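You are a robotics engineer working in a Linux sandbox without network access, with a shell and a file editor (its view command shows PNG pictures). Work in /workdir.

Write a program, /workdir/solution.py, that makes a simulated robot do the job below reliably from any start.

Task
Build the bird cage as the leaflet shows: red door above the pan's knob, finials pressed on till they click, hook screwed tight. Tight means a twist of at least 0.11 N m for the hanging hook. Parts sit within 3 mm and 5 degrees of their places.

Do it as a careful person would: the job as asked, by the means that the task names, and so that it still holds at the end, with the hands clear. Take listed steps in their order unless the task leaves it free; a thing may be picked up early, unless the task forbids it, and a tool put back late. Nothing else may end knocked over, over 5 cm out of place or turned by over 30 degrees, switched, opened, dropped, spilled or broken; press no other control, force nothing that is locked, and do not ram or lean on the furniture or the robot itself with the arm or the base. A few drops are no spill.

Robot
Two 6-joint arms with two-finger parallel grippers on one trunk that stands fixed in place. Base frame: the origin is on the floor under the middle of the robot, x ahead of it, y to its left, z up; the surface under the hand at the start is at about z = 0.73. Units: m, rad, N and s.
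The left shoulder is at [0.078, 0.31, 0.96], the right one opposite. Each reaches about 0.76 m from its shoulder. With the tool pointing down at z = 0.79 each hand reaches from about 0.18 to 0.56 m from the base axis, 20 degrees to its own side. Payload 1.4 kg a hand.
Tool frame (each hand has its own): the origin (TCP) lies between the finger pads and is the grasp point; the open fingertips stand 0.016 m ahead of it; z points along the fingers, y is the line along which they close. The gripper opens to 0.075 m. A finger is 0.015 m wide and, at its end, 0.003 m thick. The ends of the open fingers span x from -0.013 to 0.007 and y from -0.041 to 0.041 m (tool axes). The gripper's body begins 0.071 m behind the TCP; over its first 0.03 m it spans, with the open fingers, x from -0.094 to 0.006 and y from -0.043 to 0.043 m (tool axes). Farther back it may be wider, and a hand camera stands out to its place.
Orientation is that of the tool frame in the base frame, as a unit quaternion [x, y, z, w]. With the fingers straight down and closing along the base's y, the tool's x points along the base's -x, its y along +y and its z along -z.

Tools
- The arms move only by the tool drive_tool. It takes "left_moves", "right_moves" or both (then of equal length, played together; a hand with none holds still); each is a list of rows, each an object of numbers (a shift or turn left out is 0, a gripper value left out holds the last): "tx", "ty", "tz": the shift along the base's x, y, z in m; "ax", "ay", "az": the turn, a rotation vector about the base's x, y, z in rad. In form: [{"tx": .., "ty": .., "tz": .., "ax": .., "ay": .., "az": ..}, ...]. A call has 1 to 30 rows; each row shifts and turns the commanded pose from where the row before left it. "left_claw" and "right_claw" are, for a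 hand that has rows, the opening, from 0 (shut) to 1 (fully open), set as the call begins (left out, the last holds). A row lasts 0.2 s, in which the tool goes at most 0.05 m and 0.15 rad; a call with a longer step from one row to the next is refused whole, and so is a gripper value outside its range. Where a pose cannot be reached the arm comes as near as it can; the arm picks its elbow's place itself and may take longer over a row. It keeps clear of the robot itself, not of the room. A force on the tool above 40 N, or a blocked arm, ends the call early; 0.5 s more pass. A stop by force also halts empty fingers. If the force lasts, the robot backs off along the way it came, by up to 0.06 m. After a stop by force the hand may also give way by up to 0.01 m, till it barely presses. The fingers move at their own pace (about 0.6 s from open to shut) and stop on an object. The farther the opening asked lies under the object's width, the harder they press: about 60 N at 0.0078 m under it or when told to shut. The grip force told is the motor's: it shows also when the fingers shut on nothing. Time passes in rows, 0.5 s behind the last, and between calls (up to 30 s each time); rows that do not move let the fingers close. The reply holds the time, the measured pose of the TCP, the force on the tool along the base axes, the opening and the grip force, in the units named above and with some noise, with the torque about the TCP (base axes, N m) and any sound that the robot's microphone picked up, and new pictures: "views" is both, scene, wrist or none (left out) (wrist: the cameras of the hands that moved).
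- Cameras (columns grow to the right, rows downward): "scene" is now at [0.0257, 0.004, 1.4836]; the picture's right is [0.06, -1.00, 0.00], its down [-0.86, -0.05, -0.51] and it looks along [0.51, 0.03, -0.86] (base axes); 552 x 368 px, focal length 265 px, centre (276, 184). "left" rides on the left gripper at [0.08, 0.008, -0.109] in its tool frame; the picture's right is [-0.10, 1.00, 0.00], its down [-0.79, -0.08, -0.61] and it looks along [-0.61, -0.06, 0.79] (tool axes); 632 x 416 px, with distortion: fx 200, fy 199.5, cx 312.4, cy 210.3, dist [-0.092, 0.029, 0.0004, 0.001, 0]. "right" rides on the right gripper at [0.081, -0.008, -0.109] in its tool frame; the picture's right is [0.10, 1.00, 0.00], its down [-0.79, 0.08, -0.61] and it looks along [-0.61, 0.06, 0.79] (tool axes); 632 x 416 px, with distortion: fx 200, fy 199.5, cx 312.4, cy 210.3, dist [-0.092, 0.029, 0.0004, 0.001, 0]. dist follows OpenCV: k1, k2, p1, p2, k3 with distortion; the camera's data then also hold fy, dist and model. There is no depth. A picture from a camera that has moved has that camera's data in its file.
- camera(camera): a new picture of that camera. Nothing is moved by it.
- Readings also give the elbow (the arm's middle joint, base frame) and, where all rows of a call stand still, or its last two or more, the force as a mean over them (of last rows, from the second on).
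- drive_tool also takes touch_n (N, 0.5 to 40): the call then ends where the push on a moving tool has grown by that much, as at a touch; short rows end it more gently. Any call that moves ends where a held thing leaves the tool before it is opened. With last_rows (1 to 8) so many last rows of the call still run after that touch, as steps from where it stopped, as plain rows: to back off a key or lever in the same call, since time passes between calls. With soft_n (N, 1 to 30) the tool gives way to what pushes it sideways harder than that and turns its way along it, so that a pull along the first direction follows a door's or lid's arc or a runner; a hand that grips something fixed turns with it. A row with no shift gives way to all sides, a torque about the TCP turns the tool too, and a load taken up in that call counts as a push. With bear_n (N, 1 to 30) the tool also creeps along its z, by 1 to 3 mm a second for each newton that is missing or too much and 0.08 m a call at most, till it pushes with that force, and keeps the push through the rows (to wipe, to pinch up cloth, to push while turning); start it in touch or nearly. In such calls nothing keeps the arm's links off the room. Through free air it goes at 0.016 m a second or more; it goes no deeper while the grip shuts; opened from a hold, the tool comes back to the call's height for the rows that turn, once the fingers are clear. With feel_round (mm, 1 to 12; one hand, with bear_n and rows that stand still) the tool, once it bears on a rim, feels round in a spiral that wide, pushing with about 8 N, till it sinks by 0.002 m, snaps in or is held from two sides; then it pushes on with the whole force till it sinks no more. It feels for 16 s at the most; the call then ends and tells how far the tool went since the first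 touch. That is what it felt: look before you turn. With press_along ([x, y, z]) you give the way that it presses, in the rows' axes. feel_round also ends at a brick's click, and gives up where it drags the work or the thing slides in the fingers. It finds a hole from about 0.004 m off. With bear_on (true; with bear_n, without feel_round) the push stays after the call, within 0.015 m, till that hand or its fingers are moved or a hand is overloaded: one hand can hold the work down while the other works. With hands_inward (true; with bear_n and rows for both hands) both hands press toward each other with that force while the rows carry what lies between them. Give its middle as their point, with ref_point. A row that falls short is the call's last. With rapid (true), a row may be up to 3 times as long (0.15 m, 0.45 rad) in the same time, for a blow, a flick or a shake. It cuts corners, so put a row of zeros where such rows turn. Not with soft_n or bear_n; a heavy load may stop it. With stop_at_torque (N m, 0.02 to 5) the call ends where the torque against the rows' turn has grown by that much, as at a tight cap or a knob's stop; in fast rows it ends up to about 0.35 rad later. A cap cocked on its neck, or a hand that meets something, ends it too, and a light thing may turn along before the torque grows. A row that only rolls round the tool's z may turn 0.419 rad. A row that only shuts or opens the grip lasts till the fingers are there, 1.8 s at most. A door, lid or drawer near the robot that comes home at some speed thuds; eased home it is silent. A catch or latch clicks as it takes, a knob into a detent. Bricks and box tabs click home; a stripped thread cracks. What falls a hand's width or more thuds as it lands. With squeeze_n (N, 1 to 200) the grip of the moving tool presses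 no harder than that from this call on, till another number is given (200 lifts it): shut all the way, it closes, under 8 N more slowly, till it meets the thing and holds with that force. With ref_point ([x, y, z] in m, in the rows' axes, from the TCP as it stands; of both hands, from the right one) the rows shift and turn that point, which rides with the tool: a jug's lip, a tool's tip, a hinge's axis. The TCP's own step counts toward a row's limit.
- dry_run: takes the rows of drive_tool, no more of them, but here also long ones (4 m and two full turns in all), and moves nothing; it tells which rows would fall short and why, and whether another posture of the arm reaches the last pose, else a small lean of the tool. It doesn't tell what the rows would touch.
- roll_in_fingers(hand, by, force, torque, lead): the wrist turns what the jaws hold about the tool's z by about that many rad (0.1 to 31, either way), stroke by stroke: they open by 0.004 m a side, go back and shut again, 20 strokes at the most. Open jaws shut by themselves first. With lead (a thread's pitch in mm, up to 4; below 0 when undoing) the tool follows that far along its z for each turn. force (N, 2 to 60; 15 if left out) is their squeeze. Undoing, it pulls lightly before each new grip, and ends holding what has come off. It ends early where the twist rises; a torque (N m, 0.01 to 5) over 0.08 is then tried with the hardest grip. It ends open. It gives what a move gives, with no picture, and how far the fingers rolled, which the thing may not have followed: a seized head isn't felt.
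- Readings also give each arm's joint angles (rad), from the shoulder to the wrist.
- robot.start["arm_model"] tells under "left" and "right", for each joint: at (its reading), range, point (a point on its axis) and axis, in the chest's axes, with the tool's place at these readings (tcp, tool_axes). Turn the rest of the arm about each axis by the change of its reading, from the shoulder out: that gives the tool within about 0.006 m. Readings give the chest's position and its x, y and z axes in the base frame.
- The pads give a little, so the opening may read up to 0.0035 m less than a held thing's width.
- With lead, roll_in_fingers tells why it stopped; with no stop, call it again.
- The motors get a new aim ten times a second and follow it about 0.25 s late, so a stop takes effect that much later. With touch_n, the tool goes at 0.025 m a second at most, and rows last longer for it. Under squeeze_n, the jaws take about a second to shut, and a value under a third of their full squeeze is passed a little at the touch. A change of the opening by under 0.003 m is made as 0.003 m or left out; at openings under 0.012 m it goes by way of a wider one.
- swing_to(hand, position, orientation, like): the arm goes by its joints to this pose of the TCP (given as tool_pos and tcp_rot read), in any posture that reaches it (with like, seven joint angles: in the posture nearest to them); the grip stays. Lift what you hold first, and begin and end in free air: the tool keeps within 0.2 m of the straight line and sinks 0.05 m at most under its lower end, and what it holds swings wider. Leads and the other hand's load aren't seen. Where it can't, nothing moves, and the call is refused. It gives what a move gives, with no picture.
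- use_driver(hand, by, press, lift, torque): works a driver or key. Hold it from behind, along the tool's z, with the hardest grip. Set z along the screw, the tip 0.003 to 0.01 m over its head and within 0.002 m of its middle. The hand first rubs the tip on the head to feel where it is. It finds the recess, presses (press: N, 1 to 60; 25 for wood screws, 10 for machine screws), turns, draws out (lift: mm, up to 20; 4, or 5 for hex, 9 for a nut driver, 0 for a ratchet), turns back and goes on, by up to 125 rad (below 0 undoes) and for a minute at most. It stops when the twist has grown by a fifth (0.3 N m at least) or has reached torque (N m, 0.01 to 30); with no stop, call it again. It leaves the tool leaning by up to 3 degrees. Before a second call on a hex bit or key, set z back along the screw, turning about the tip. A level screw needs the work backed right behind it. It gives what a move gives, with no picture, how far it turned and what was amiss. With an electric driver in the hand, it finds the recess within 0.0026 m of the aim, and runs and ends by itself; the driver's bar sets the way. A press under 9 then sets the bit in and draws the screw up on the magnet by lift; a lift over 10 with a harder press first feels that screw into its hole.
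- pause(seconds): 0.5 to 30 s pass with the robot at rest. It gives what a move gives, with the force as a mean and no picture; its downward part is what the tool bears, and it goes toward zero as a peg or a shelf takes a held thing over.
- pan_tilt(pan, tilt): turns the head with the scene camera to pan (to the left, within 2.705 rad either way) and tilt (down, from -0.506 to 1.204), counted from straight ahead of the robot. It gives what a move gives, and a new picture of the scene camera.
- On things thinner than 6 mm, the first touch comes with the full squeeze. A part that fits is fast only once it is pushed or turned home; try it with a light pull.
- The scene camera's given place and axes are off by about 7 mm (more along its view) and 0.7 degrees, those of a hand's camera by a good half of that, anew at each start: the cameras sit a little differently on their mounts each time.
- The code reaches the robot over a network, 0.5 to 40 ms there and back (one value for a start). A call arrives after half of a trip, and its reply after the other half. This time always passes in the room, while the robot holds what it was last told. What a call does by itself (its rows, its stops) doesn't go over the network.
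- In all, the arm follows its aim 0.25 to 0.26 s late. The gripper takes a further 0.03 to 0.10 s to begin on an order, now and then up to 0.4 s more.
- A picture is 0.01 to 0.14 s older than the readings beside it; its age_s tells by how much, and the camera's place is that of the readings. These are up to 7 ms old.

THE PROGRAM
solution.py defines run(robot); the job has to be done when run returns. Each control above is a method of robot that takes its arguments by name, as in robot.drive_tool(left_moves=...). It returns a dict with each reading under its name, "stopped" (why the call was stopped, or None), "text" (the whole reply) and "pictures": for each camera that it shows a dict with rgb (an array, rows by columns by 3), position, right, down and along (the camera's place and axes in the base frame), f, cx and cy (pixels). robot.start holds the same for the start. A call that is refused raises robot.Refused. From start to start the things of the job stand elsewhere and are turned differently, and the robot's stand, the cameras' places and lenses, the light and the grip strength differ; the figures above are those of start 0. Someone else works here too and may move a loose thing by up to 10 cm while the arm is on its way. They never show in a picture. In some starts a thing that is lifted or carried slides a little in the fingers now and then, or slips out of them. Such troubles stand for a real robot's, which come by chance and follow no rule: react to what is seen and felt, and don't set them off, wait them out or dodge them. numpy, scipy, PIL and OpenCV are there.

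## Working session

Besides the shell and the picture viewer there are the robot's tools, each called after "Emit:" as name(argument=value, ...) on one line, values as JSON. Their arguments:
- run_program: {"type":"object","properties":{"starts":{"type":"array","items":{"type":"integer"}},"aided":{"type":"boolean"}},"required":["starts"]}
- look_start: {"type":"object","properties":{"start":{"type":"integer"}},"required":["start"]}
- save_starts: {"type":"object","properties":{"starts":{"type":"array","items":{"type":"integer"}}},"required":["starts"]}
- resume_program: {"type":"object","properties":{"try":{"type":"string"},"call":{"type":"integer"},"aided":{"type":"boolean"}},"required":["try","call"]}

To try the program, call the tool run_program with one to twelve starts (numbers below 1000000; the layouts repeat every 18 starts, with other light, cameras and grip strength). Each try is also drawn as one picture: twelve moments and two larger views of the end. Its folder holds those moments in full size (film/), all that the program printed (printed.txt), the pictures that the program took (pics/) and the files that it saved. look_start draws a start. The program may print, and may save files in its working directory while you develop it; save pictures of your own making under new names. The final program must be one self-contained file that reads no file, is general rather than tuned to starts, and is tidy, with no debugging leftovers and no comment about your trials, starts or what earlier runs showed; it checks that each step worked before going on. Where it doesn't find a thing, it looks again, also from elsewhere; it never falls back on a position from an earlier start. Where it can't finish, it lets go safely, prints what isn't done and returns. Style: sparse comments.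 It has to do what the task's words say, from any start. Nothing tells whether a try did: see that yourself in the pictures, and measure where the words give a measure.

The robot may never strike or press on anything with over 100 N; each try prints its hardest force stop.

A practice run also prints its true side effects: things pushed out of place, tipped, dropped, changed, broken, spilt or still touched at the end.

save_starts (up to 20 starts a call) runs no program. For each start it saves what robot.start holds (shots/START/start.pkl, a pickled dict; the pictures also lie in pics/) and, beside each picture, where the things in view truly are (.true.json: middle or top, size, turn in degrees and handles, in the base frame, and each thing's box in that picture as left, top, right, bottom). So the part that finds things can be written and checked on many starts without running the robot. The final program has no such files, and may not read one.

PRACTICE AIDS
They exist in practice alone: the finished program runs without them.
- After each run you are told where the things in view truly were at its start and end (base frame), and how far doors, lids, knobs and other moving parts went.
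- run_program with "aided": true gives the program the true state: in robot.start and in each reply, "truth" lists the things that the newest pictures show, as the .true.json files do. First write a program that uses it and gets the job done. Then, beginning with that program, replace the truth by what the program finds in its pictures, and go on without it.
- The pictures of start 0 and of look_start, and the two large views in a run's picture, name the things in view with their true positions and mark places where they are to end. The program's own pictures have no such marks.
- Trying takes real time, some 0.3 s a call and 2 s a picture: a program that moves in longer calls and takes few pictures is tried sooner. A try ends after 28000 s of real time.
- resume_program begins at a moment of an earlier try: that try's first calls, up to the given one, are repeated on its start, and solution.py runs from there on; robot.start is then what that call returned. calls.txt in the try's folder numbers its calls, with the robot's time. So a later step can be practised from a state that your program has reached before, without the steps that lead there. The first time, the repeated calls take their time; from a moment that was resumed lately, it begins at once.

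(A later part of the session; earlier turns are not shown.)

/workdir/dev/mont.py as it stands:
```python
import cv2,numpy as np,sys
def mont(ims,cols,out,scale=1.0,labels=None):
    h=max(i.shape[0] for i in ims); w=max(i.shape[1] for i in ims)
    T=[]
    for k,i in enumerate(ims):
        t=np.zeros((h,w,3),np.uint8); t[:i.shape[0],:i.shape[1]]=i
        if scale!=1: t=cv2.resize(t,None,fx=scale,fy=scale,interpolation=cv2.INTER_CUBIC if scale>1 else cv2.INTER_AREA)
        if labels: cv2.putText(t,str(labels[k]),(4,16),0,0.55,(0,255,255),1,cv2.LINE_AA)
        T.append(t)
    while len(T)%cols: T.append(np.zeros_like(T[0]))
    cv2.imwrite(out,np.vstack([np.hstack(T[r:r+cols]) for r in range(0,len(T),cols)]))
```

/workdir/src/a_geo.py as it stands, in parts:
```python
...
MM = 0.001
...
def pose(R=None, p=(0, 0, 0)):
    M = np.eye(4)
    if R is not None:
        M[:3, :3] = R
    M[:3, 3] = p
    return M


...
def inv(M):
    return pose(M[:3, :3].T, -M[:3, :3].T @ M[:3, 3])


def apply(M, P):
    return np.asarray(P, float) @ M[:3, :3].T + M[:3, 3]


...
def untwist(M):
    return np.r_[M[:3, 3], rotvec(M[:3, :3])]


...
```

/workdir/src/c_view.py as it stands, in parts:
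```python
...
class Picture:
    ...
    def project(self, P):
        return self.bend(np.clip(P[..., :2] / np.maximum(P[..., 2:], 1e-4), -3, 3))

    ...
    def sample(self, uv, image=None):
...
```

```bash
cd /workdir && cat dev/models0.py && cat dev/kin0.py && cat dev/ex.py
```

```text
# parametric models for offline measuring
D=dict(
 b_hx=103,b_hy=83,b_h=46,b_ix=77,b_iy=59,b_floor=6,b_slot=22,b_px=90,b_py=70,b_hole=6.3,b_lx=70,b_lz0=24,b_lz1=30,
 p_hx=75,p_y0=-70,p_y1=70,p_h=13,p_t=1.5,p_bx=85,p_bt=5,p_bz0=-3,p_bz1=16,p_kx=10,p_ky=-95,p_kz0=0,p_kz1=14,
 g_hx=76,g_hy=58,g_t=5,g_fx=8,g_fy=8,g_bw=2,g_bp=12.5,g_bz=5,g_cx=42,g_ro=21,g_ri=17.5,g_z0=9,g_z1=18,g_rd=20,
 r_hx=103,r_hy=83,r_t=6,r_px=77,r_py=59,r_ap=38,r_br=14,r_bz=47,r_sr=3,r_sz=59,r_hr=5,
 c_r0=15,c_r1=16.5,c_r2=17.5,c_z1=27,c_h=30,c_ri=15.5,c_b0=20,c_b1=24,
 o_w=11,o_g=3.75,o_c=5.5,o_z0=25,o_z1=169,o_pr=4,o_pz=188,o_h=193,o_pt=2,o_tw=5.8,
 l_hx=83.5,s_hx=63.5,n_t=3,n_h=139,n_st=13,n_top=12,n_bot=12,n_m0=88,n_m1=96,n_mt=2.5,
 s_cx=25,s_cw=8,s_ci=5.5,s_cy=15,s_z0=84,s_z1=88,s_z2=98,
 e_r=5,e_l=86,
 f_r=8.5,f_z1=15,f_rn=6,f_zn=17.5,f_rb=8,f_zb=22,f_h=33,
 h_r=12,h_z=14,h_z2=18,h_cz=41,h_R=14,h_w=1.8,
 k_hx=104,k_hy=20,k_h=31,
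 t_hx=112,t_hy=22,t_h=6,
 q_hx=62,q_hy=36,q_h=6,q_w=10,q_z=21,q_n=6,q_p=20,
 a_hx=80,a_hy=96,a_h=8,a_g=4,a_w=10,a_z=33,a_p=52,n_bp=13,n_br=1.4,s_bp=12,
)
def build(D):
    globals().update(D); M={}
    s=box(-b_hx,b_hx,-b_hy,b_hy,0,b_floor,WOOD)+box(-b_ix,b_ix,b_iy,b_hy,b_floor,b_h,WOOD)+box(-b_ix,b_ix,-b_hy,-b_iy,b_slot,b_h,WOOD)
    for a in (-1,1):
        s+=box(a*b_ix,a*(b_px-b_hole),-b_hy,b_hy,b_floor,b_h,WOOD)+box(a*(b_px+b_hole),a*b_hx,-b_hy,b_hy,b_floor,b_h,WOOD)
        for y0,y1 in ((-b_hy,-b_py-b_hole),(b_hole-b_py,b_py-b_hole),(b_py+b_hole,b_hy)):
            s+=box(a*(b_px-b_hole),a*(b_px+b_hole),y0,y1,b_floor,b_h,WOOD)
        s+=box(a*b_lx,a*b_ix,-b_iy,b_iy,b_lz0,b_lz1,WOOD)
    M['base']=Mesh(s)
    s=loft([rect(-p_hx,p_hx,p_y0,p_y1,0),rect(-p_hx,p_hx,p_y0,p_y1,p_h),rect(p_t-p_hx,p_hx-p_t,p_y0+.01,p_y1-p_t,p_h),rect(p_t-p_hx,p_hx-p_t,p_y0+.01,p_y1-p_t,p_t)],STEEL)
    s+=box(-p_bx,p_bx,p_y0-p_bt,p_y0+.1,p_bz0,p_bz1,WOOD)+box(-p_kx,p_kx,p_ky,p_y0-p_bt,p_kz0,p_kz1,BRASS)
    M['pan']=Mesh(s)
    s=[]
    for a in (-1,1):
        s+=box(a*(g_hx-g_fx),a*g_hx,-g_hy,g_hy,0,g_t,CANE)+box(g_fx-g_hx,g_hx-g_fx,a*(g_hy-g_fy),a*g_hy,0,g_t,CANE)
        s+=lathe([(g_ro,g_z0),(g_ro,g_z1),(g_ri,g_z1),(g_ri,g_z0)],WOOD,(a*g_cx,0),closed=False)+lathe([(g_rd,g_t),(g_rd,g_z0)],CANE,(a*g_cx,0))
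    for i in range(-3,4): s+=box(g_fx-g_hx,g_hx-g_fx,i*g_bp-g_bw,i*g_bp+g_bw,0,g_bz,CANE)
    M['grate']=Mesh(s)
    s=box(-r_hx,r_hx,-r_hy,r_hy,0,r_t,WOOD)+loft([rect(-r_px,r_px,-r_py,r_py,r_t),rect(-10,10,-8,8,r_ap)],CANE)+lathe([(r_br,30),(r_br,r_bz)],WOOD)+lathe([(r_sr,r_bz),(r_sr,r_sz)],BRASS,n=10)
    for a in (-1,1):
        for b in (-1,1): s+=lathe([(r_hr,r_t),(r_hr,r_t+.1)],ANY,(a*b_px,b*b_py),n=12)
    M['roof']=Mesh(s)
    rr=lambda z:c_r0+(c_r1-c_r0)*z/c_z1
    M['cup']=Mesh(lathe([(c_r0,0),(rr(c_b0),c_b0),(rr(c_b1),c_b1),(c_r1,c_z1),(c_r2,c_z1),(c_r2,c_h),(c_ri,c_h),(c_r0-2,2)],[CHINA,BLUE]+[CHINA]*5,n=24))
    s=box(-o_c,o_c,-o_c,o_c,o_z0,o_z1,WOOD)+box(-o_tw,o_tw,-o_tw,o_tw,0,o_z0,WOOD)+lathe([(o_pr,o_z1),(o_pr,o_pz),(o_pt,o_h)],CANE,n=14)
    for a in (-1,1):
        for b in (-1,1): s+=box(a*o_g,a*o_w,b*o_g,b*o_w,o_z0,o_z1,WOOD)
    M['post']=Mesh(s)
    def panel(hx):
        return box(-hx,n_st-hx,-n_t,n_t,0,n_h,CANE)+box(hx-n_st,hx,-n_t,n_t,0,n_h,CANE)+box(n_st-hx,hx-n_st,-n_t,n_t,n_h-n_top,n_h,CANE)+box(n_st-hx,hx-n_st,-n_t,n_t,0,n_bot,CANE)+box(n_st-hx,hx-n_st,-n_mt,n_mt,n_m0,n_m1,CANE)
    M['long']=Mesh(panel(l_hx)); s=panel(s_hx)
    for a in (-1,1):
        s+=box(a*s_cx-s_cw,a*s_cx+s_cw,n_t,s_cy,s_z0,s_z1,WOOD)
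        for b in (-1,1): s+=box(a*s_cx+b*s_ci,a*s_cx+b*s_cw,n_t,s_cy,s_z1,s_z2,WOOD)
    M['short']=Mesh(s)
    M['perch']=Mesh(placed(lathe([(e_r,-e_l),(e_r,e_l)],CANE,n=16),ry(90)))
    M['finial']=Mesh(lathe([(f_r,0),(f_r,f_z1),(f_rn,f_zn),(f_rb,f_zb),(f_rb*.8,f_zb+.5*(f_h-f_zb)),(f_rb*.2,f_h)],IVORY,n=16))
    s=lathe([(h_r,0),(h_r,h_z),(2,h_z2)],BRASS,n=8)
    pts=[(0,0,h_z2),(0,0,h_cz-h_R-2)]+[(h_R*np.cos(a),0,h_cz+h_R*np.sin(a)) for a in np.radians(np.linspace(-50,180,9))]
    for a,b in zip(pts,pts[1:]): s+=rod(a,b,h_w,BRASS)
    M['hook']=Mesh(s)
    M['block']=Mesh(box(-k_hx,k_hx,-k_hy,k_hy,0,k_h,SLATE))
    M['strip']=Mesh(box(-t_hx,t_hx,-t_hy,t_hy,0,t_h,SLATE))
    s=box(-q_hx,q_hx,-q_hy,q_hy,0,q_h,SLATE)
    for a in (-1,1):
        for y0,y1 in ((-q_hy,-q_p-q_n),(q_n-q_p,q_p-q_n),(q_p+q_n,q_hy)): s+=box(a*q_hx,a*(q_hx-q_w),y0,y1,q_h,q_z,SLATE)
    M['rest']=Mesh(s)
    s=box(-a_hx,a_hx,-a_hy,a_hy,0,a_h,SLATE)
    for i in range(4):
        for a in (-1,1): s+=box(-a_hx,a_hx,(i-1.5)*a_p+a*a_g,(i-1.5)*a_p+a*a_w,a_h,a_z,SLATE)
    M['rack']=Mesh(s)
    return M
import numpy as np, pickle
from scipy.spatial.transform import Rotation as Rot
DOWN=np.diag([-1.,1,-1])
def rot(v): return Rot.from_rotvec(v).as_matrix()
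def rx(a): return rot([np.radians(a),0,0])
def ry(a): return rot([0,np.radians(a),0])
def rz(a): return rot([0,0,np.radians(a)])
def T(R=np.eye(3),p=(0,0,0)):
    M=np.eye(4); M[:3,:3]=R; M[:3,3]=p; return M
J=[0,1,3,4,5,6]
class Kin:
    def __init__(s,start,h):
        m=start['arm_model'][h]; s.h=h
        C=T(np.array(start['chest axes']).T,start['chest position'])
        s.at=np.array(m['at'])[J]; s.rng=np.array(m['range'])[J]
        s.pt=np.array(m['point'])[J]@C[:3,:3].T+C[:3,3]; s.ax=np.array(m['axis'])[J]@C[:3,:3].T
        s.ax/=np.linalg.norm(s.ax,axis=1)[:,None]
        s.M=C@T(Rot.from_matrix(np.array(m['tool_axes']).T).as_matrix(),m['tcp'])
        s.sg=1 if h=='right' else -1
    def fk(s,q):
        A=np.eye(4)
        for p,a,d in zip(s.pt,s.ax,np.array(q)-s.at):
            R=rot(a*d); A=A@T(R,p-R@p)
        return A@s.M
    def ik(s,M):
        R=M[:3,:3]; W=M[:3,3]+R@[-0.0445,0,-0.166]-[s.pt[0,0],s.pt[0,1],s.pt[1,2]]
        a=np.arctan2(W[1],W[0]); u=np.array([np.cos(a),np.sin(a),0]); n=np.array([-u[1],u[0],0])
        z=R[:,2]; psi=np.arctan2(z@u,z[2])%(2*np.pi)
        q6=np.pi/2+np.arcsin(np.clip(z@n,-1,1))*-s.sg
        a6=u*np.cos(psi)-np.array([0,0,1])*np.sin(psi)
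        q7=s.sg*np.arctan2(np.cross(a6,R[:,0])@z,a6@R[:,0])
        r=W@u-0.02-0.0739*np.sin(psi); hh=W[2]-0.0739*np.cos(psi)
        L1,L2=0.264,0.2523; c=(r*r+hh*hh-L1*L1-L2*L2)/(2*L1*L2)
        if abs(c)>1: return None
        e=np.arccos(c); q2=np.arctan2(r,hh)-np.arctan2(L2*np.sin(e),L1+L2*np.cos(e)); q4=e+0.24
        return np.array([a*s.sg,q2,q4,psi-q2-q4,q6,q7])
    def margin(s,M):
        q=s.ik(M)
        if q is None: return -1
        lo=s.rng[:,0].copy(); lo[2]=0.35
        return min((q-lo).min(),(s.rng[:,1]-q).min())
if __name__=='__main__':
    L=pickle.load(open('runs/003_start1/log.pkl','rb'))
    for h in ('left','right'):
        k=Kin(L[0][2],h)
        for n,_,o in L[:18:3]:
            q=np.array(o[h+'_joint angles'])[J]; M=T(Rot.from_quat(o[h+'_tcp_rot']).as_matrix(),o[h+'_tool_pos'])
            print(h,((k.fk(q)-M)[:3,3]*1000).round(1),(k.ik(M)-q).round(3))
        q=np.array([.3,.5,1.2,.4,1.9,.7]); print((k.ik(k.fk(q))-q).round(3))
import numpy as np, pickle
from kin0 import *
CAM={'left':np.array([.08,.0078,-.1096]),'right':np.array([.08,-.0078,-.1096])}
def hand_pts(w=0.075):
    P=[]
    for s in (-1,1):
        for t in np.linspace(0,1,6):
            z=0.016-0.087*t
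            for x in np.linspace(-0.013-0.07*t,0.007,3):
                for y in (w/2,w/2+0.003+0.03*t): P.append([x,s*y,z])
    for z in np.linspace(-.075,-.24,8):
        for a in np.linspace(0,6.28,8): P.append([-.0445+.05*np.cos(a),.05*np.sin(a),z])
    for dx in (-.025,.025):
        for dy in (-.03,.03):
            for dz in (-.025,.02): P.append([.085+dx,dy,-.115+dz])
    return np.array(P)
HP=hand_pts()
def obstacles(truth):
    O=[]
    for t in truth:
        s=np.array(t['size'])
        if t['tilt']>45: s=np.array([s[0],s[2],s[1]])
        O.append((np.array(t['centre']),rz(t['yaw']),s/2))
    return O
def clear(M,O):
    P=HP@M[:3,:3].T+M[:3,3]; d=P[:,2].min()-0.73
    for c,R,h in O:
        d=min(d,np.linalg.norm(np.maximum(np.abs((P-c)@R)-h,0),axis=1).min())
    return d
def view(h,t,dist,az,el,off=12,roll=0):
    R=rz(az)@ry(-(90-el-off))@DOWN
    d=rz(az)@np.array([np.cos(np.radians(el)),0,-np.sin(np.radians(el))])
    R=rot(d*np.radians(roll))@R
    return T(R,np.array(t)-dist*d-R@CAM[h])
def interp(A,B,n):
    w=Rot.from_matrix(B[:3,:3]@A[:3,:3].T).as_rotvec()
    return [T(rot(w*k/n)@A[:3,:3],A[:3,3]+(B[:3,3]-A[:3,3])*k/n) for k in range(1,n+1)]
def plan(k,A,B,O,m=0.015):
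    def ok(A,B): return all(k.margin(M)>0.01 and clear(M,O)>m for M in interp(A,B,12))
    if ok(A,B): return [B]
    for up in (0.04,0.08,0.12,0.18):
        for back in (0,0.06,0.12):
            A2=A.copy();B2=B.copy();A2[:3,3]+=[-back,0,up];B2[:3,3]+=[-back,0,up]
            for W in ([A2,B],[B2,B],[A2,B2,B]):
                if all(ok(a,b) for a,b in zip([A]+W,W)): return W
    return None
class R:
    def __init__(s,robot): s.r=robot; s.last=dict(robot.start); s.log=[('start',{},robot.start)]
    def call(s,name,**k):
        o=getattr(s.r,name)(**k); s.log.append((name,k,o)); s.last.update(o); return o
    def pose(s,h): return T(Rot.from_quat(s.last[h+'_tcp_rot']).as_matrix(),s.last[h+'_tool_pos'])
    def go(s,h,B,views='wrist',step=0.04,**k):
        A=s.pose(h); d=B[:3,3]-A[:3,3]; w=Rot.from_matrix(B[:3,:3]@A[:3,:3].T).as_rotvec()
        n=min(27,int(max(np.linalg.norm(d)/step,np.linalg.norm(w)/0.12))+1)
        rows=[dict(zip(['tx','ty','tz','ax','ay','az'],map(float,np.r_[d,w]/n)))]*n+[{}]*3
        o=s.call('drive_tool',**{h+'_moves':rows},views=views,**k)
        M=s.pose(h)
        print(len(s.log)-1,h,'aim',np.round(B[:3,3],3),'err',np.round((M-B)[:3,3]*1000,1),np.round(np.degrees(Rot.from_matrix(M[:3,:3]@B[:3,:3].T).as_rotvec()),1),o['stopped'],o[h+'_force'],o[h+'_gripper_width'])
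        return o
    def save(s): pickle.dump(s.log,open('log.pkl','wb'))
```

```bash
cd /workdir && cat dev/ba0.py dev/ba2.py dev/armfit.py dev/show.py dev/crops.py solution.py; python3 -c "
import pickle
V,P,D,mask,P0=pickle.load(open('dev/ba2.pkl','rb'))
" 2>&1 | tail -1
```

```text
import pickle,sys,time
for f in ('src/a_geo.py','src/c_view.py','dev/models0.py'): exec(open('/workdir/'+f).read())
sys.path.insert(0,'/workdir/dev')
from mont import mont
def draw(pic,raw,o=None,S=2,col=None):
    im=cv2.resize(raw[:,:,::-1],None,fx=S,fy=S,interpolation=cv2.INTER_CUBIC)
    im=(255*(im/255.)**0.8).astype(np.uint8)
    if o is not None:
        for i,uv in enumerate(o.uv):
            c=(0,255,0) if col is None else col[i]
            cv2.circle(im,tuple(np.round(((uv+.5)*S-.5)*8).astype(int)),6,c,-1,cv2.LINE_AA,3)
    return im if pic.camera=='scene' else im[::-1,::-1].copy()
Z=0.73
def truth_parts(truth):
    P=[]
    for t in truth:
        n=t['name']; c=np.array(t['centre']); R=rz(t['yaw']); z0=t['foot_top_z'][0]
        if n=='cage base': P.append(['base',pose(R,[*c[:2],z0])])
        if n=='sliding pan': P.append(['pan',pose(R,[*c[:2],z0])@shift(0,.0125,0.002)])
        if n=='floor grate': P.append(['grate',pose(R,[*c[:2],z0])])
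        if n=='cage roof': P.append(['roof',pose(R,[*c[:2],z0])])
        if n=='feed cup': P.append(['cup',pose(R,[*c[:2],z0])])
        if n=='grooved post': P.append(['post',pose(R,[*c[:2],z0])])
        if n in('door panel','plain long panel'): P.append(['long',pose(R,[*c[:2],z0])])
        if n=='short panel': P.append(['short',pose(R,[*c[:2],z0])@shift(0,-.006,0)])
        if n=='perch': P.append(['perch',pose(R@rz(90),c)])
    return P
if __name__=='__main__':
    L=pickle.load(open('runs/004_start1/log.pkl','rb'))
    M=build(D); P=truth_parts(L[0][2]['truth'])
    ims=[]
    for i,c in ((0,'scene'),(8,'right'),(19,'right'),(38,'left'),(53,'left'),(68,'left')):
        d=L[i][2]['pictures'][c]; pic=Picture(c,d); t=time.time()
        B=[(M[n],inv(pic.read)@X) for n,X in P]
        o=Outline(pic,B,range(len(B))); t1=time.time(); o.scan(20); print(len(o.uv),t1-t,time.time()-t1)
        ims.append(draw(pic,d['rgb'],o))
    mont(ims,2,'v/a.png',0.75)
exec(open('/workdir/dev/ba0.py').read().split("if __name__")[0])
import os
D0=dict(D)
if len(sys.argv)>2:
    V,P,D1,mask,P0=pickle.load(open('dev/ba2.pkl','rb')); D={k:D1.get(k,D0[k]) for k in D0}; D.update(eval(sys.argv[2]))
else:
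    V,P,_,mask=pickle.load(open('dev/ba.pkl','rb'))
    d=unit([0.5875-.4267,-.352+.415,0]); a=np.degrees(np.arctan2(d[1],d[0]))+2
    S0=pose(rz(a),[.507,-.382,.73])
    P+=[['strip',S0],['hook',pose(rz(-60),[.5875,-.352,.736])]]+[['finial',pose(None,np.array([.541,-.369,.736])-i*.0385*unit([.9,.42,0]))] for i in range(4)]
    P+=[['block',pose(rz(-85),[.2795,.335,.73])],['rest',pose(rz(10),[.4315,.246,.73])],['rack',pose(rz(29),[.4865,.4455,.73])]]
    P0=[X.copy() for n,X in P]
keys=list(D); nV,nP,nD=len(V),len(P),len(keys)
FIX=dict(b_hx=103,b_hy=83,b_h=46,r_hx=103,r_hy=83,g_hx=76,g_hy=58,l_hx=83.5,s_hx=63.5,n_h=139,o_h=193,e_l=86,c_h=30,p_bx=85)
for it in range(int(sys.argv[1])):
    sg=max(1.0,(4,3,3,2.5,2,2,1.5,1.5)[it] if it<8 and len(sys.argv)==2 else (2,1.5,1)[min(it,2)])
    M=build(D); dE={}
    for j,k in enumerate(keys):
        M2=build({**D,k:D[k]+.05}) if it==0 else None
        if it==0:
            for n in M:
                if M2[n].edges.shape==M[n].edges.shape:
                    e=(M2[n].edges-M[n].edges)/.05
                    if np.abs(e).max()>1e-9: dE[n,j]=e
    if it==0: DE=dE
    N=6*nV+6*nP+nD+8; H=np.zeros((N,N)); g=np.zeros(N); tot=0; rs=0
    for vi,v in enumerate(V):
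        pic=v['pic']; B=[(M[n],inv(v['C'])@X) for n,X in P]
        o=Outline(pic,B,range(nP),2.5); o.scan(2.5*sg+1)
        o.score*=(pic.sample(o.uv,mask[v['c']])==0)[:,None]
        t,w=o.pull(np.zeros(len(o.uv)),sg); w=w/(sg*3)**2
        J=np.zeros((len(t),N)); J[:,6*vi:6*vi+6]=-o.gain
        for b,(n,X) in enumerate(P):
            s=np.flatnonzero(o.body==b)
            if not len(s): continue
            J[s,6*nV+6*b:6*nV+6*b+6]=o.gain[s]@adjoint(B[b][1])
            gl=o.gain[s,:3]@B[b][1][:3,:3]
            for (n2,j),e in DE.items():
                if n2==n:
                    ee=e[o.edge[s]]; J[s,6*nV+6*nP+j]=(gl*(ee[:,0]*(1-o.along[s,None])+ee[:,1]*o.along[s,None])).sum(1)
        k=N-8+4*(v['c']=='left'); r=o.uv-pic.c
        J[:,k]=(r*o.normal).sum(1); J[:,k+1]=o.normal[:,0]; J[:,k+2]=o.normal[:,1]
        xy=o.P[:,:2]/o.P[:,2:]; J[:,k+3]=(xy*o.normal).sum(1)*(xy**2).sum(1)*200
        H+=(J.T*w)@J; g+=(J.T*w)@t; tot+=w.sum(); rs+=(w*t*t).sum(); v['o']=(o.uv,t,w*(sg*3)**2)
    pr=np.r_[np.tile([.01]*3+[.05]*3,nV),np.ones(6*nP),np.full(nD,1.5),[1e-6,1e-4,1e-4,1e-6]*2]; mean=np.zeros(N)
    for b,(n,X) in enumerate(P):
        s=slice(6*nV+6*b,6*nV+6*b+6)
        pr[s]=[.0004,.0004,.0002,.002,.002,.006] if n in('base','roof','grate','cup') else [.004,.004,.002,.02,.02,.05] if n in('post','long','short','perch','pan') else [.01,.01,.0005 if n not in('finial','hook') else .002,.003,.003,.5]
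        mean[s]=untwist(inv(X)@P0[b])
    for k,x in FIX.items(): j=6*nV+6*nP+keys.index(k); pr[j]=.15; mean[j]=x-D[k]
    Hp=H+np.diag(1/pr**2); x=np.linalg.solve(Hp,g+mean/pr**2); sd=np.sqrt(np.diag(np.linalg.inv(Hp)))
    for vi,v in enumerate(V): v['C']=v['C']@twist(x[6*vi:6*vi+6])
    for b in range(nP): P[b][1]=P[b][1]@twist(x[6*nV+6*b:6*nV+6*b+6])
    for j,k in enumerate(keys): D[k]+=x[6*nV+6*nP+j]
    print(it,sg,round(tot*(sg*3)**2),np.sqrt(rs/tot).round(3),flush=True)
pr[-8:]=[.01,1,1,.01]*2; print('intr',np.linalg.solve(H+np.diag(1/pr**2),g+mean/pr**2)[-8:].round(4))
print('  '.join(f'{k}={D[k]:.1f}({sd[6*nV+6*nP+j]:.1f})' for j,k in enumerate(keys)))
for (n,X),X0 in zip(P,P0): e=untwist(inv(X0)@X); print(n,X[:3,3].round(4),round(yaw_of(X),1),(e[:3]*1000).round(1),np.degrees(e[3:]).round(1))
pickle.dump((V,P,D,mask,P0),open('dev/ba2.pkl','wb'))
exec(open('/workdir/dev/ba0.py').read().split("if __name__")[0])
from scipy.optimize import least_squares
import kin0
V,P,D,mask,P0=pickle.load(open('dev/ba2.pkl','rb')); L=pickle.load(open('runs/004_start1/log.pkl','rb'))
np.set_printoptions(suppress=True,linewidth=170)
for h in ('left','right'):
    k=kin0.Kin(L[0][2],h); W=[v for v in V if v['c']==h and (v['o'][2]>.5).sum()>500]
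    Q=np.array([np.array(L[v['i']][2][h+'_joint angles'])[kin0.J] for v in W])
    dq=np.array([np.sign(np.round(np.array(L[v['i']][2][h+'_joint angles'])[kin0.J]-np.array(L[max(v['i']-1,0)][2][h+'_joint angles'])[kin0.J],2)) for v in W])
    def jac(q):
        A=np.eye(4); ax=[];pt=[]
        for p,a,d in zip(k.pt,k.ax,q-k.at):
            ax.append(A[:3,:3]@a); pt.append(apply(A,p)); R=rot(a*d); A=A@pose(R,p-R@p)
        return np.array(ax),np.array(pt),A@k.M
    rows=[];E=[];G=[]
    for v,q in zip(W,Q):
        ax,pt,Tl=jac(q); C=v['pic'].read
        Jc=adjoint(inv(C))@np.r_[np.cross(pt,ax).T,ax.T]
        E.append(untwist(inv(C)@v['C'])); rows.append(Jc)
        com=[(pt[1]+pt[2])/2,(pt[2]+pt[3])/2,pt[3],apply(Tl,[-.035,0,-.11])]; m=[1.5,1.,.5,.9]; first=[1,2,3,5]
        G.append([sum(np.cross(c-pt[j],[0,0,-9.8*mm])@ax[j] for c,mm,f in zip(com,m,first) if f>=j) for j in range(6)])
    E=np.array(E);rows=np.array(rows);G=np.array(G)
    wt=np.array([1000]*3+[200]*3)
    for name,fe in (('off',[np.ones_like(Q)]),('off+grav',[np.ones_like(Q),G]),('off+grav+dir',[np.ones_like(Q),G,dq]),('off+grav+sgn',[np.ones_like(Q),G,np.tanh(G/.1)]),('off+grav+gain',[np.ones_like(Q),G,Q-Q.mean(0)]),('off+gain',[np.ones_like(Q),Q-Q.mean(0)]),('all',[np.ones_like(Q),G,Q-Q.mean(0),dq,np.tanh(G/.1)])):
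        A=np.concatenate([np.broadcast_to(np.eye(6),rows.shape)]+[rows*f[:,None,:] for f in fe],2)
        n=A.shape[2]; pr=np.r_[[.004]*3+[.007]*3,np.full(n-6,.03)]
        Aw=(A*wt[:,None]).reshape(-1,n); x=np.linalg.solve(Aw.T@Aw*4+np.diag(1/pr**2),4*Aw.T@(E*wt).ravel())
        r=E-A@x; print(h,name,'rms',(r[:,:3].std(0)*1000).round(2),np.degrees(r[:,3:].std(0)).round(2))
        print('    mount',(x[:3]*1000).round(1),np.degrees(x[3:6]).round(2),*[np.degrees(y).round(2) for y in x[6:].reshape(-1,6)])
import sys,pickle; sys.path.insert(0,'/workdir/dev')
from mont import *
L=pickle.load(open(sys.argv[1]+'/log.pkl','rb'))
idx=eval(sys.argv[2]); cols=int(sys.argv[3]); sc=float(sys.argv[4]); crop=eval(sys.argv[5]) if len(sys.argv)>5 else (0,416,0,632)
ims=[];lab=[]
for i in idx:
    for c,p in L[i][2].get('pictures',{}).items():
        im=p['rgb'][:,:,::-1]
        if c!='scene': im=im[::-1,::-1]
        ims.append(im[crop[0]:crop[1],crop[2]:crop[3]]); lab.append(f'{i}{c[0]}')
mont(ims,cols,sys.argv[6] if len(sys.argv)>6 else '/workdir/v/a.png',sc,lab)
import sys,pickle; sys.path.insert(0,'/workdir/dev')
from mont import *
# args: run, [(call,cx,cy)], half-size, scale, cols   (upright picture coordinates)
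L=pickle.load(open(sys.argv[1]+'/log.pkl','rb'))
hs=int(sys.argv[3]); ims=[];lab=[]
for e in eval(sys.argv[2]):
    i,x,y=e[:3]; P=L[i][2]['pictures']; c=e[3] if len(e)>3 else list(P)[0]
    im=P[c]['rgb'][:,:,::-1]
    if c!='scene': im=im[::-1,::-1]
    im=cv2.copyMakeBorder(im,hs,hs,hs,hs,0)[y:y+2*hs,x:x+2*hs]
    ims.append((255*(im/255.)**0.75).astype(np.uint8)); lab.append(str(e))
mont(ims,int(sys.argv[5]),sys.argv[6] if len(sys.argv)>6 else '/workdir/v/a.png',float(sys.argv[4]),lab)
import sys,time; sys.path.insert(0,'/workdir/dev')
from ex import *
def run(robot):
    r=R(robot); h='right'
    def step(rows,tag='',**k):
        t=time.time(); o=r.call('drive_tool',right_moves=rows,**k)
        print(len(r.log)-1,tag,'t',o['time_s'],((np.array(o['right_tool_pos'])-P0)*1000).round(1),np.degrees(Rot.from_matrix(r.pose(h)[:3,:3]@R0.T).as_rotvec()).round(2),o['right_force'],o.get('right_mean force'),o['stopped'],'%.2fs'%(time.time()-t))
        return o
    R0=ry(-25)@DOWN; P0=np.array([.385,-.31,.80])
    r.go(h,T(R0,P0),views='none',right_claw=0.0)
    for i in range(2): step([{}]*3,'hold')
    for ax in ('tx','ty','tz'):
        for d in [1]*5+[-1]*10+[1]*5: step([{ax:d*.001},{}],ax+str(d))
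    for d in [1]*4+[-1]*8+[1]*4: step([{'az':d*.005},{}],'az'+str(d))
    o=step([{'tz':-.01}]*7,'touch',touch_n=4); print(o['text'])
    for i in range(2): step([{}]*3,'hold')
    for i in range(6): step([{'tz':-.002},{},{}],'press')
    for i in range(6): step([{'ty':.002},{},{}],'drag')
    for i in range(8): step([{'tz':.002},{},{}],'lift')
    o=step([{}]*10,'bear',bear_n=6); print(o['text'])
    for i in range(2): step([{}]*3,'hold')
    step([{'tz':.03}]*5,'up')
    for c in (0,.15,.3,.5,.75,1):
        o=r.call('drive_tool',right_moves=[{}]*3,left_moves=[{}]*3,right_claw=c,left_claw=c,views='wrist'); print(len(r.log)-1,o['right_gripper_width'],o['left_gripper_width'])
    r.go('left',T(rz(-60)@ry(-40)@DOWN,[.36,.17,1.06]),views='none')
    r.go('right',T(rz(60)@ry(-40)@DOWN,[.36,-.05,1.02]),views='none')
    for A,B in ((T(rz(0)@ry(-30)@DOWN,[.42,.12,1.0]),T(rz(80)@ry(-50)@DOWN,[.40,-.0,1.06])),
                (T(rz(-45)@ry(-30)@DOWN,[.42,.10,1.0]),T(rz(80)@ry(-50)@DOWN,[.40,-.02,1.06])),
                (T(rz(-85)@ry(-50)@DOWN,[.40,.08,1.06]),T(rz(0)@ry(-30)@DOWN,[.42,-.04,1.0])),
                (T(rz(-85)@ry(-50)@DOWN,[.40,.08,1.06]),T(rz(45)@ry(-30)@DOWN,[.42,-.02,1.0]))):
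        r.go('right',B,views='none'); r.go('left',A,views='none')
        r.call('drive_tool',right_moves=[{}],left_moves=[{}],views='both')
    r.save()
AttributeError: Can't get attribute 'Picture' on <module '__main__' (<class '_frozen_importlib.BuiltinImporter'>)>
```

View /workdir/v/leaf.png

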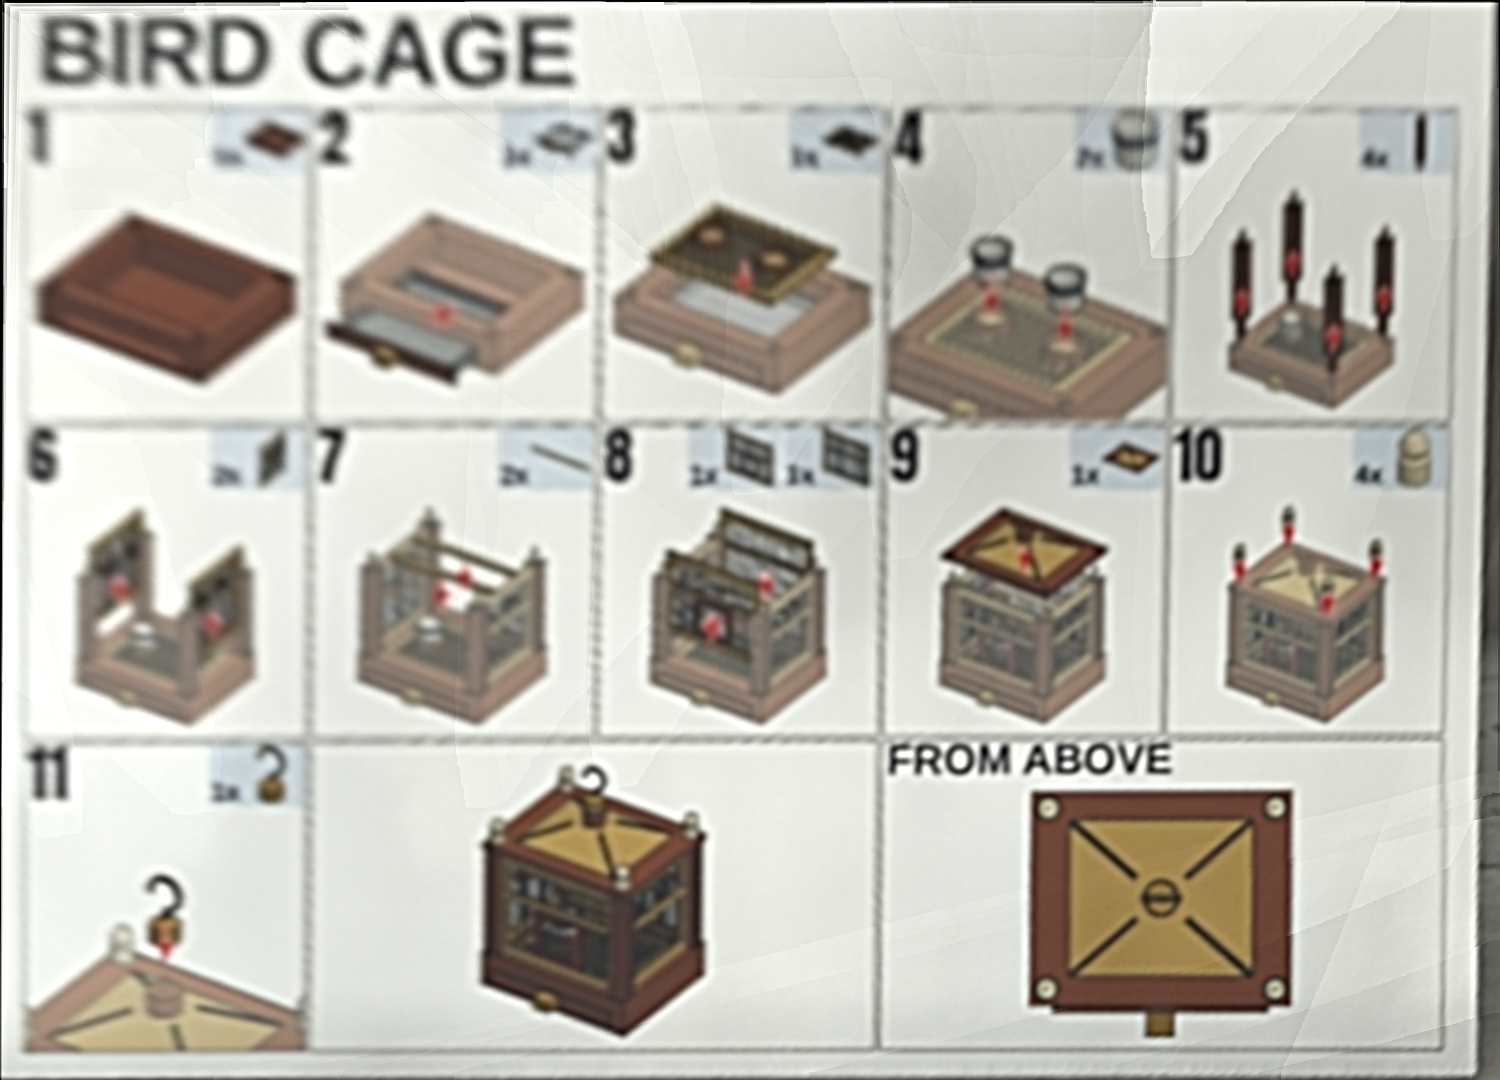

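View /workdir/start0/pics/000_scene.png

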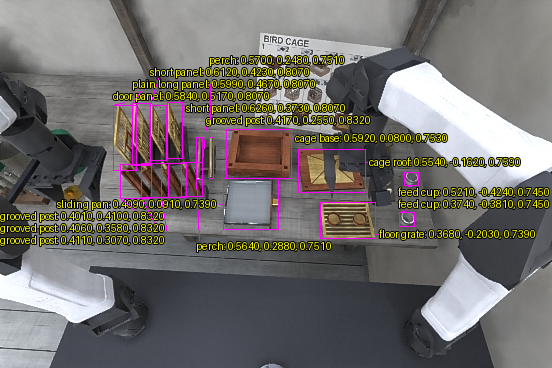

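```bash
cd /workdir && python3 dev/show.py runs/005_start1 "[107,109,112]" 2 1.25 && python3 dev/show.py runs/005_start1 "[117,120,123,126]" 3 0.9 "(0,416,0,632)" v/b.png
```

```text
(no output)
```

View /workdir/v/a.png

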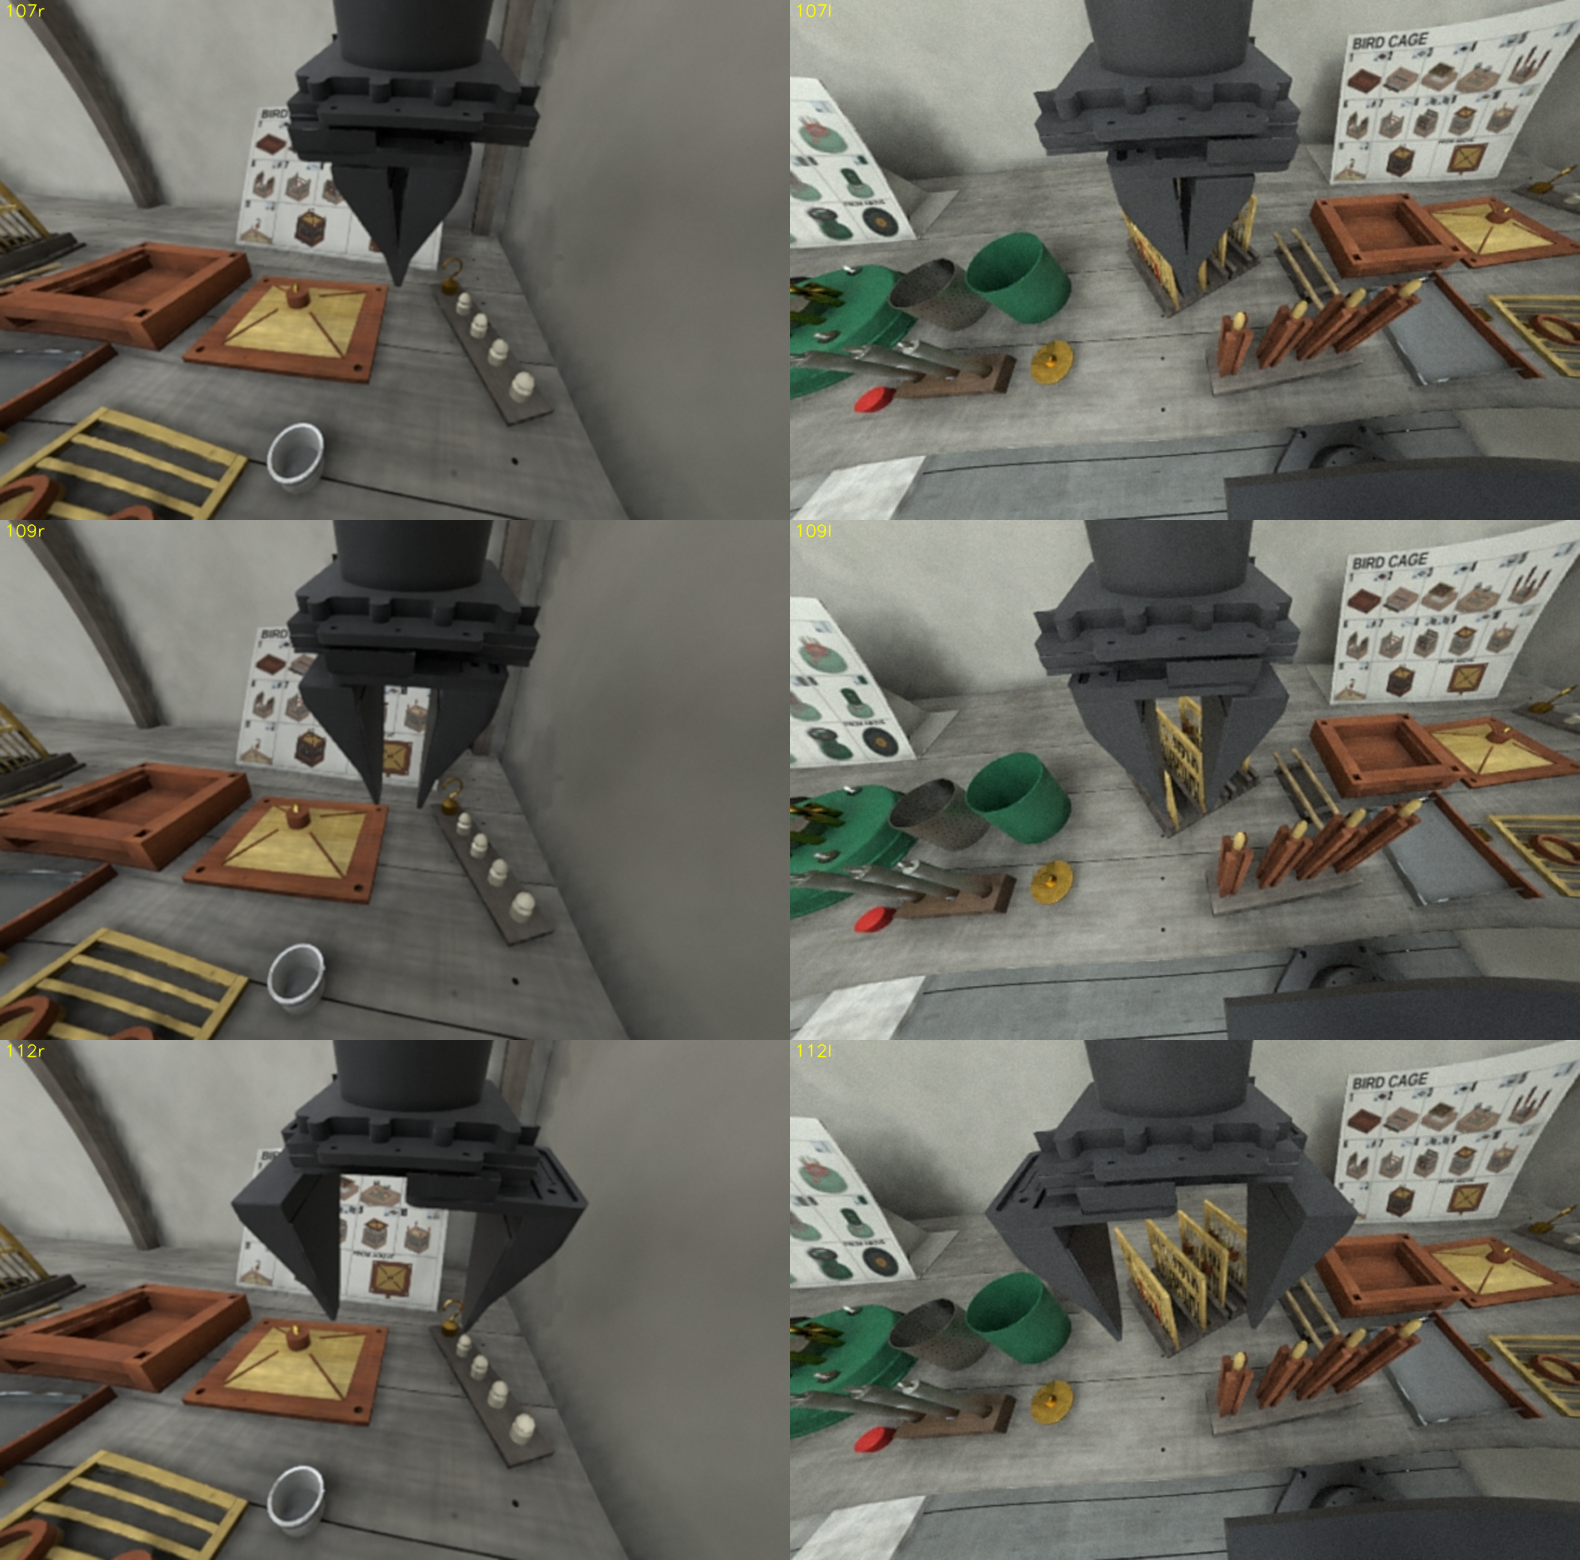

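View /workdir/v/b.png

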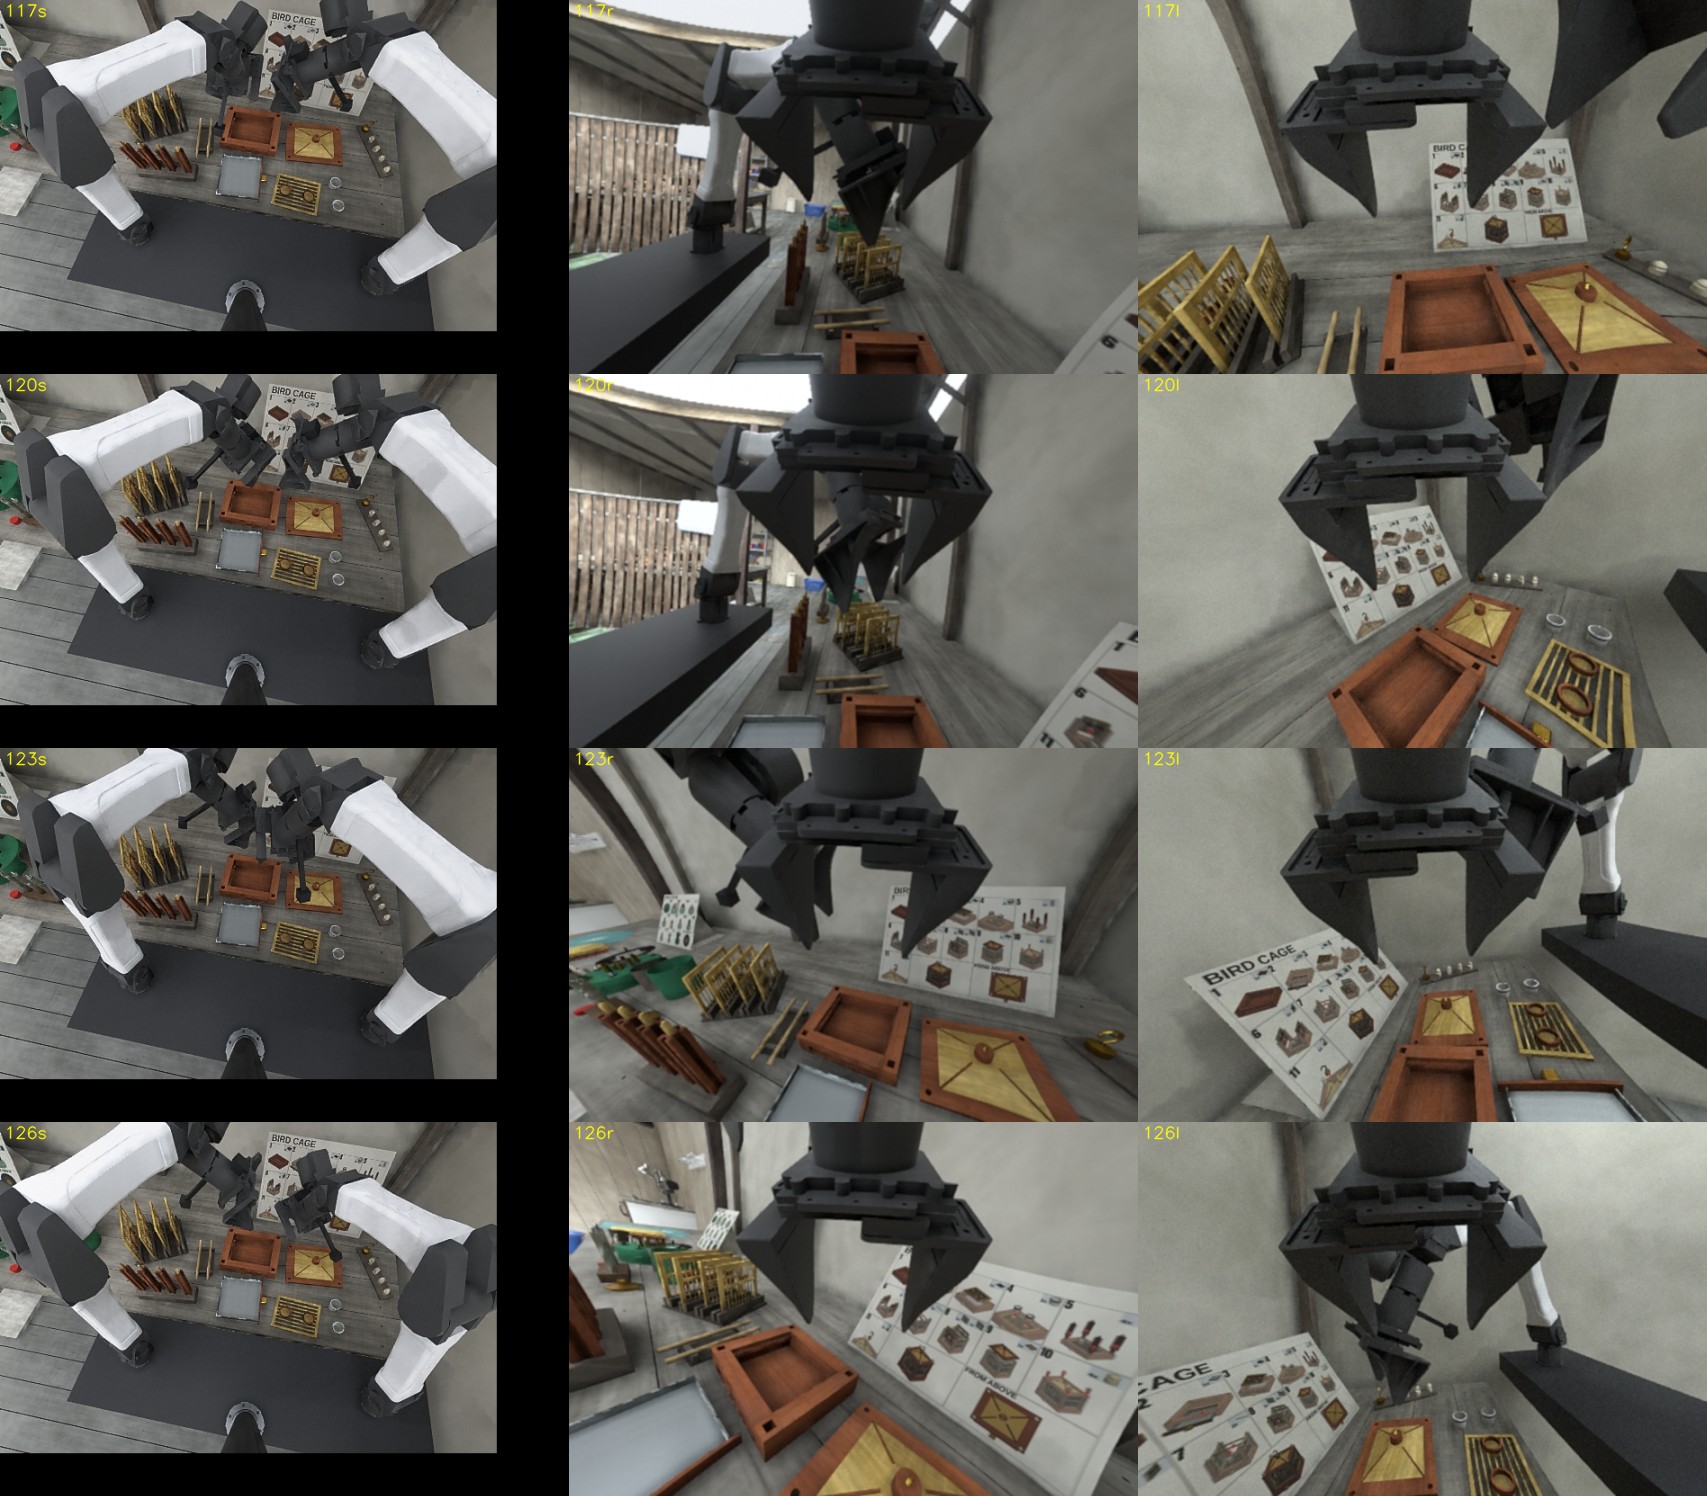

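```bash
cd /workdir && cat > dev/finger0.py <<'E'
import pickle,sys
for f in ('src/a_geo.py','src/c_view.py'): exec(open('/workdir/'+f).read())
sys.path.insert(0,'/workdir/dev')
from mont import mont
L=pickle.load(open('runs/005_start1/log.pkl','rb'))
def mount(h):
    s=1 if h=='left' else -1
    R=np.array([[-.097*s,.995,0],[-.788,-.077*s,-.611],[-.608,-.059*s,.791]]).T
    return pose(Rotation.from_matrix(R).as_matrix(),(0.080,.0078*s,-.1096))
ims=[]
for h in ('left','right'):
    o=L[112][2]; d=o['pictures'][h]; pic=Picture(h,d); w=o[h+'_gripper_width']
    T=pose(Rotation.from_quat(o[h+'_tcp_rot']).as_matrix(),o[h+'_tool_pos'])
    print(untwist(inv(mount(h))@inv(T)@pic.read).round(4))
    for s in (-1,1):
        X,Z=np.meshgrid(np.arange(-90,20,.2),np.arange(-90,30,.2))
        P=np.stack([X,0*X+s*w*500,Z],-1)*MM
        uv=pic.project(apply(inv(mount(h)),P))
        im=pic.sample(uv,d['rgb'][:,:,::-1].copy()); im=(255*np.clip(im/120.,0,1)**.8).astype(np.uint8)
        for x in range(-90,20,10): cv2.line(im,(int((x+90)*5),0),(int((x+90)*5),600),(0,255,0) if x else (0,0,255),1)
        for z in range(-90,30,10): cv2.line(im,(0,int((z+90)*5)),(550,int((z+90)*5)),(0,255,0) if z else (0,0,255),1)
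        ims.append(im)
mont(ims,2,'v/a.png',1.2)
E
python3 dev/finger0.py; python3 dev/crops.py runs/005_start1 "[(117,330,190,'right'),(120,320,190,'right'),(126,280,240,'left'),(123,200,130,'right'),(117,530,100,'left'),(120,450,90,'left')]" 100 3 3 v/b.png
```

```text
[-0.0001  0.      0.0002 -0.0001 -0.0001 -0.0003]
[0.0001 0.0005 0.0001 0.0017 0.0017 0.0001]
```

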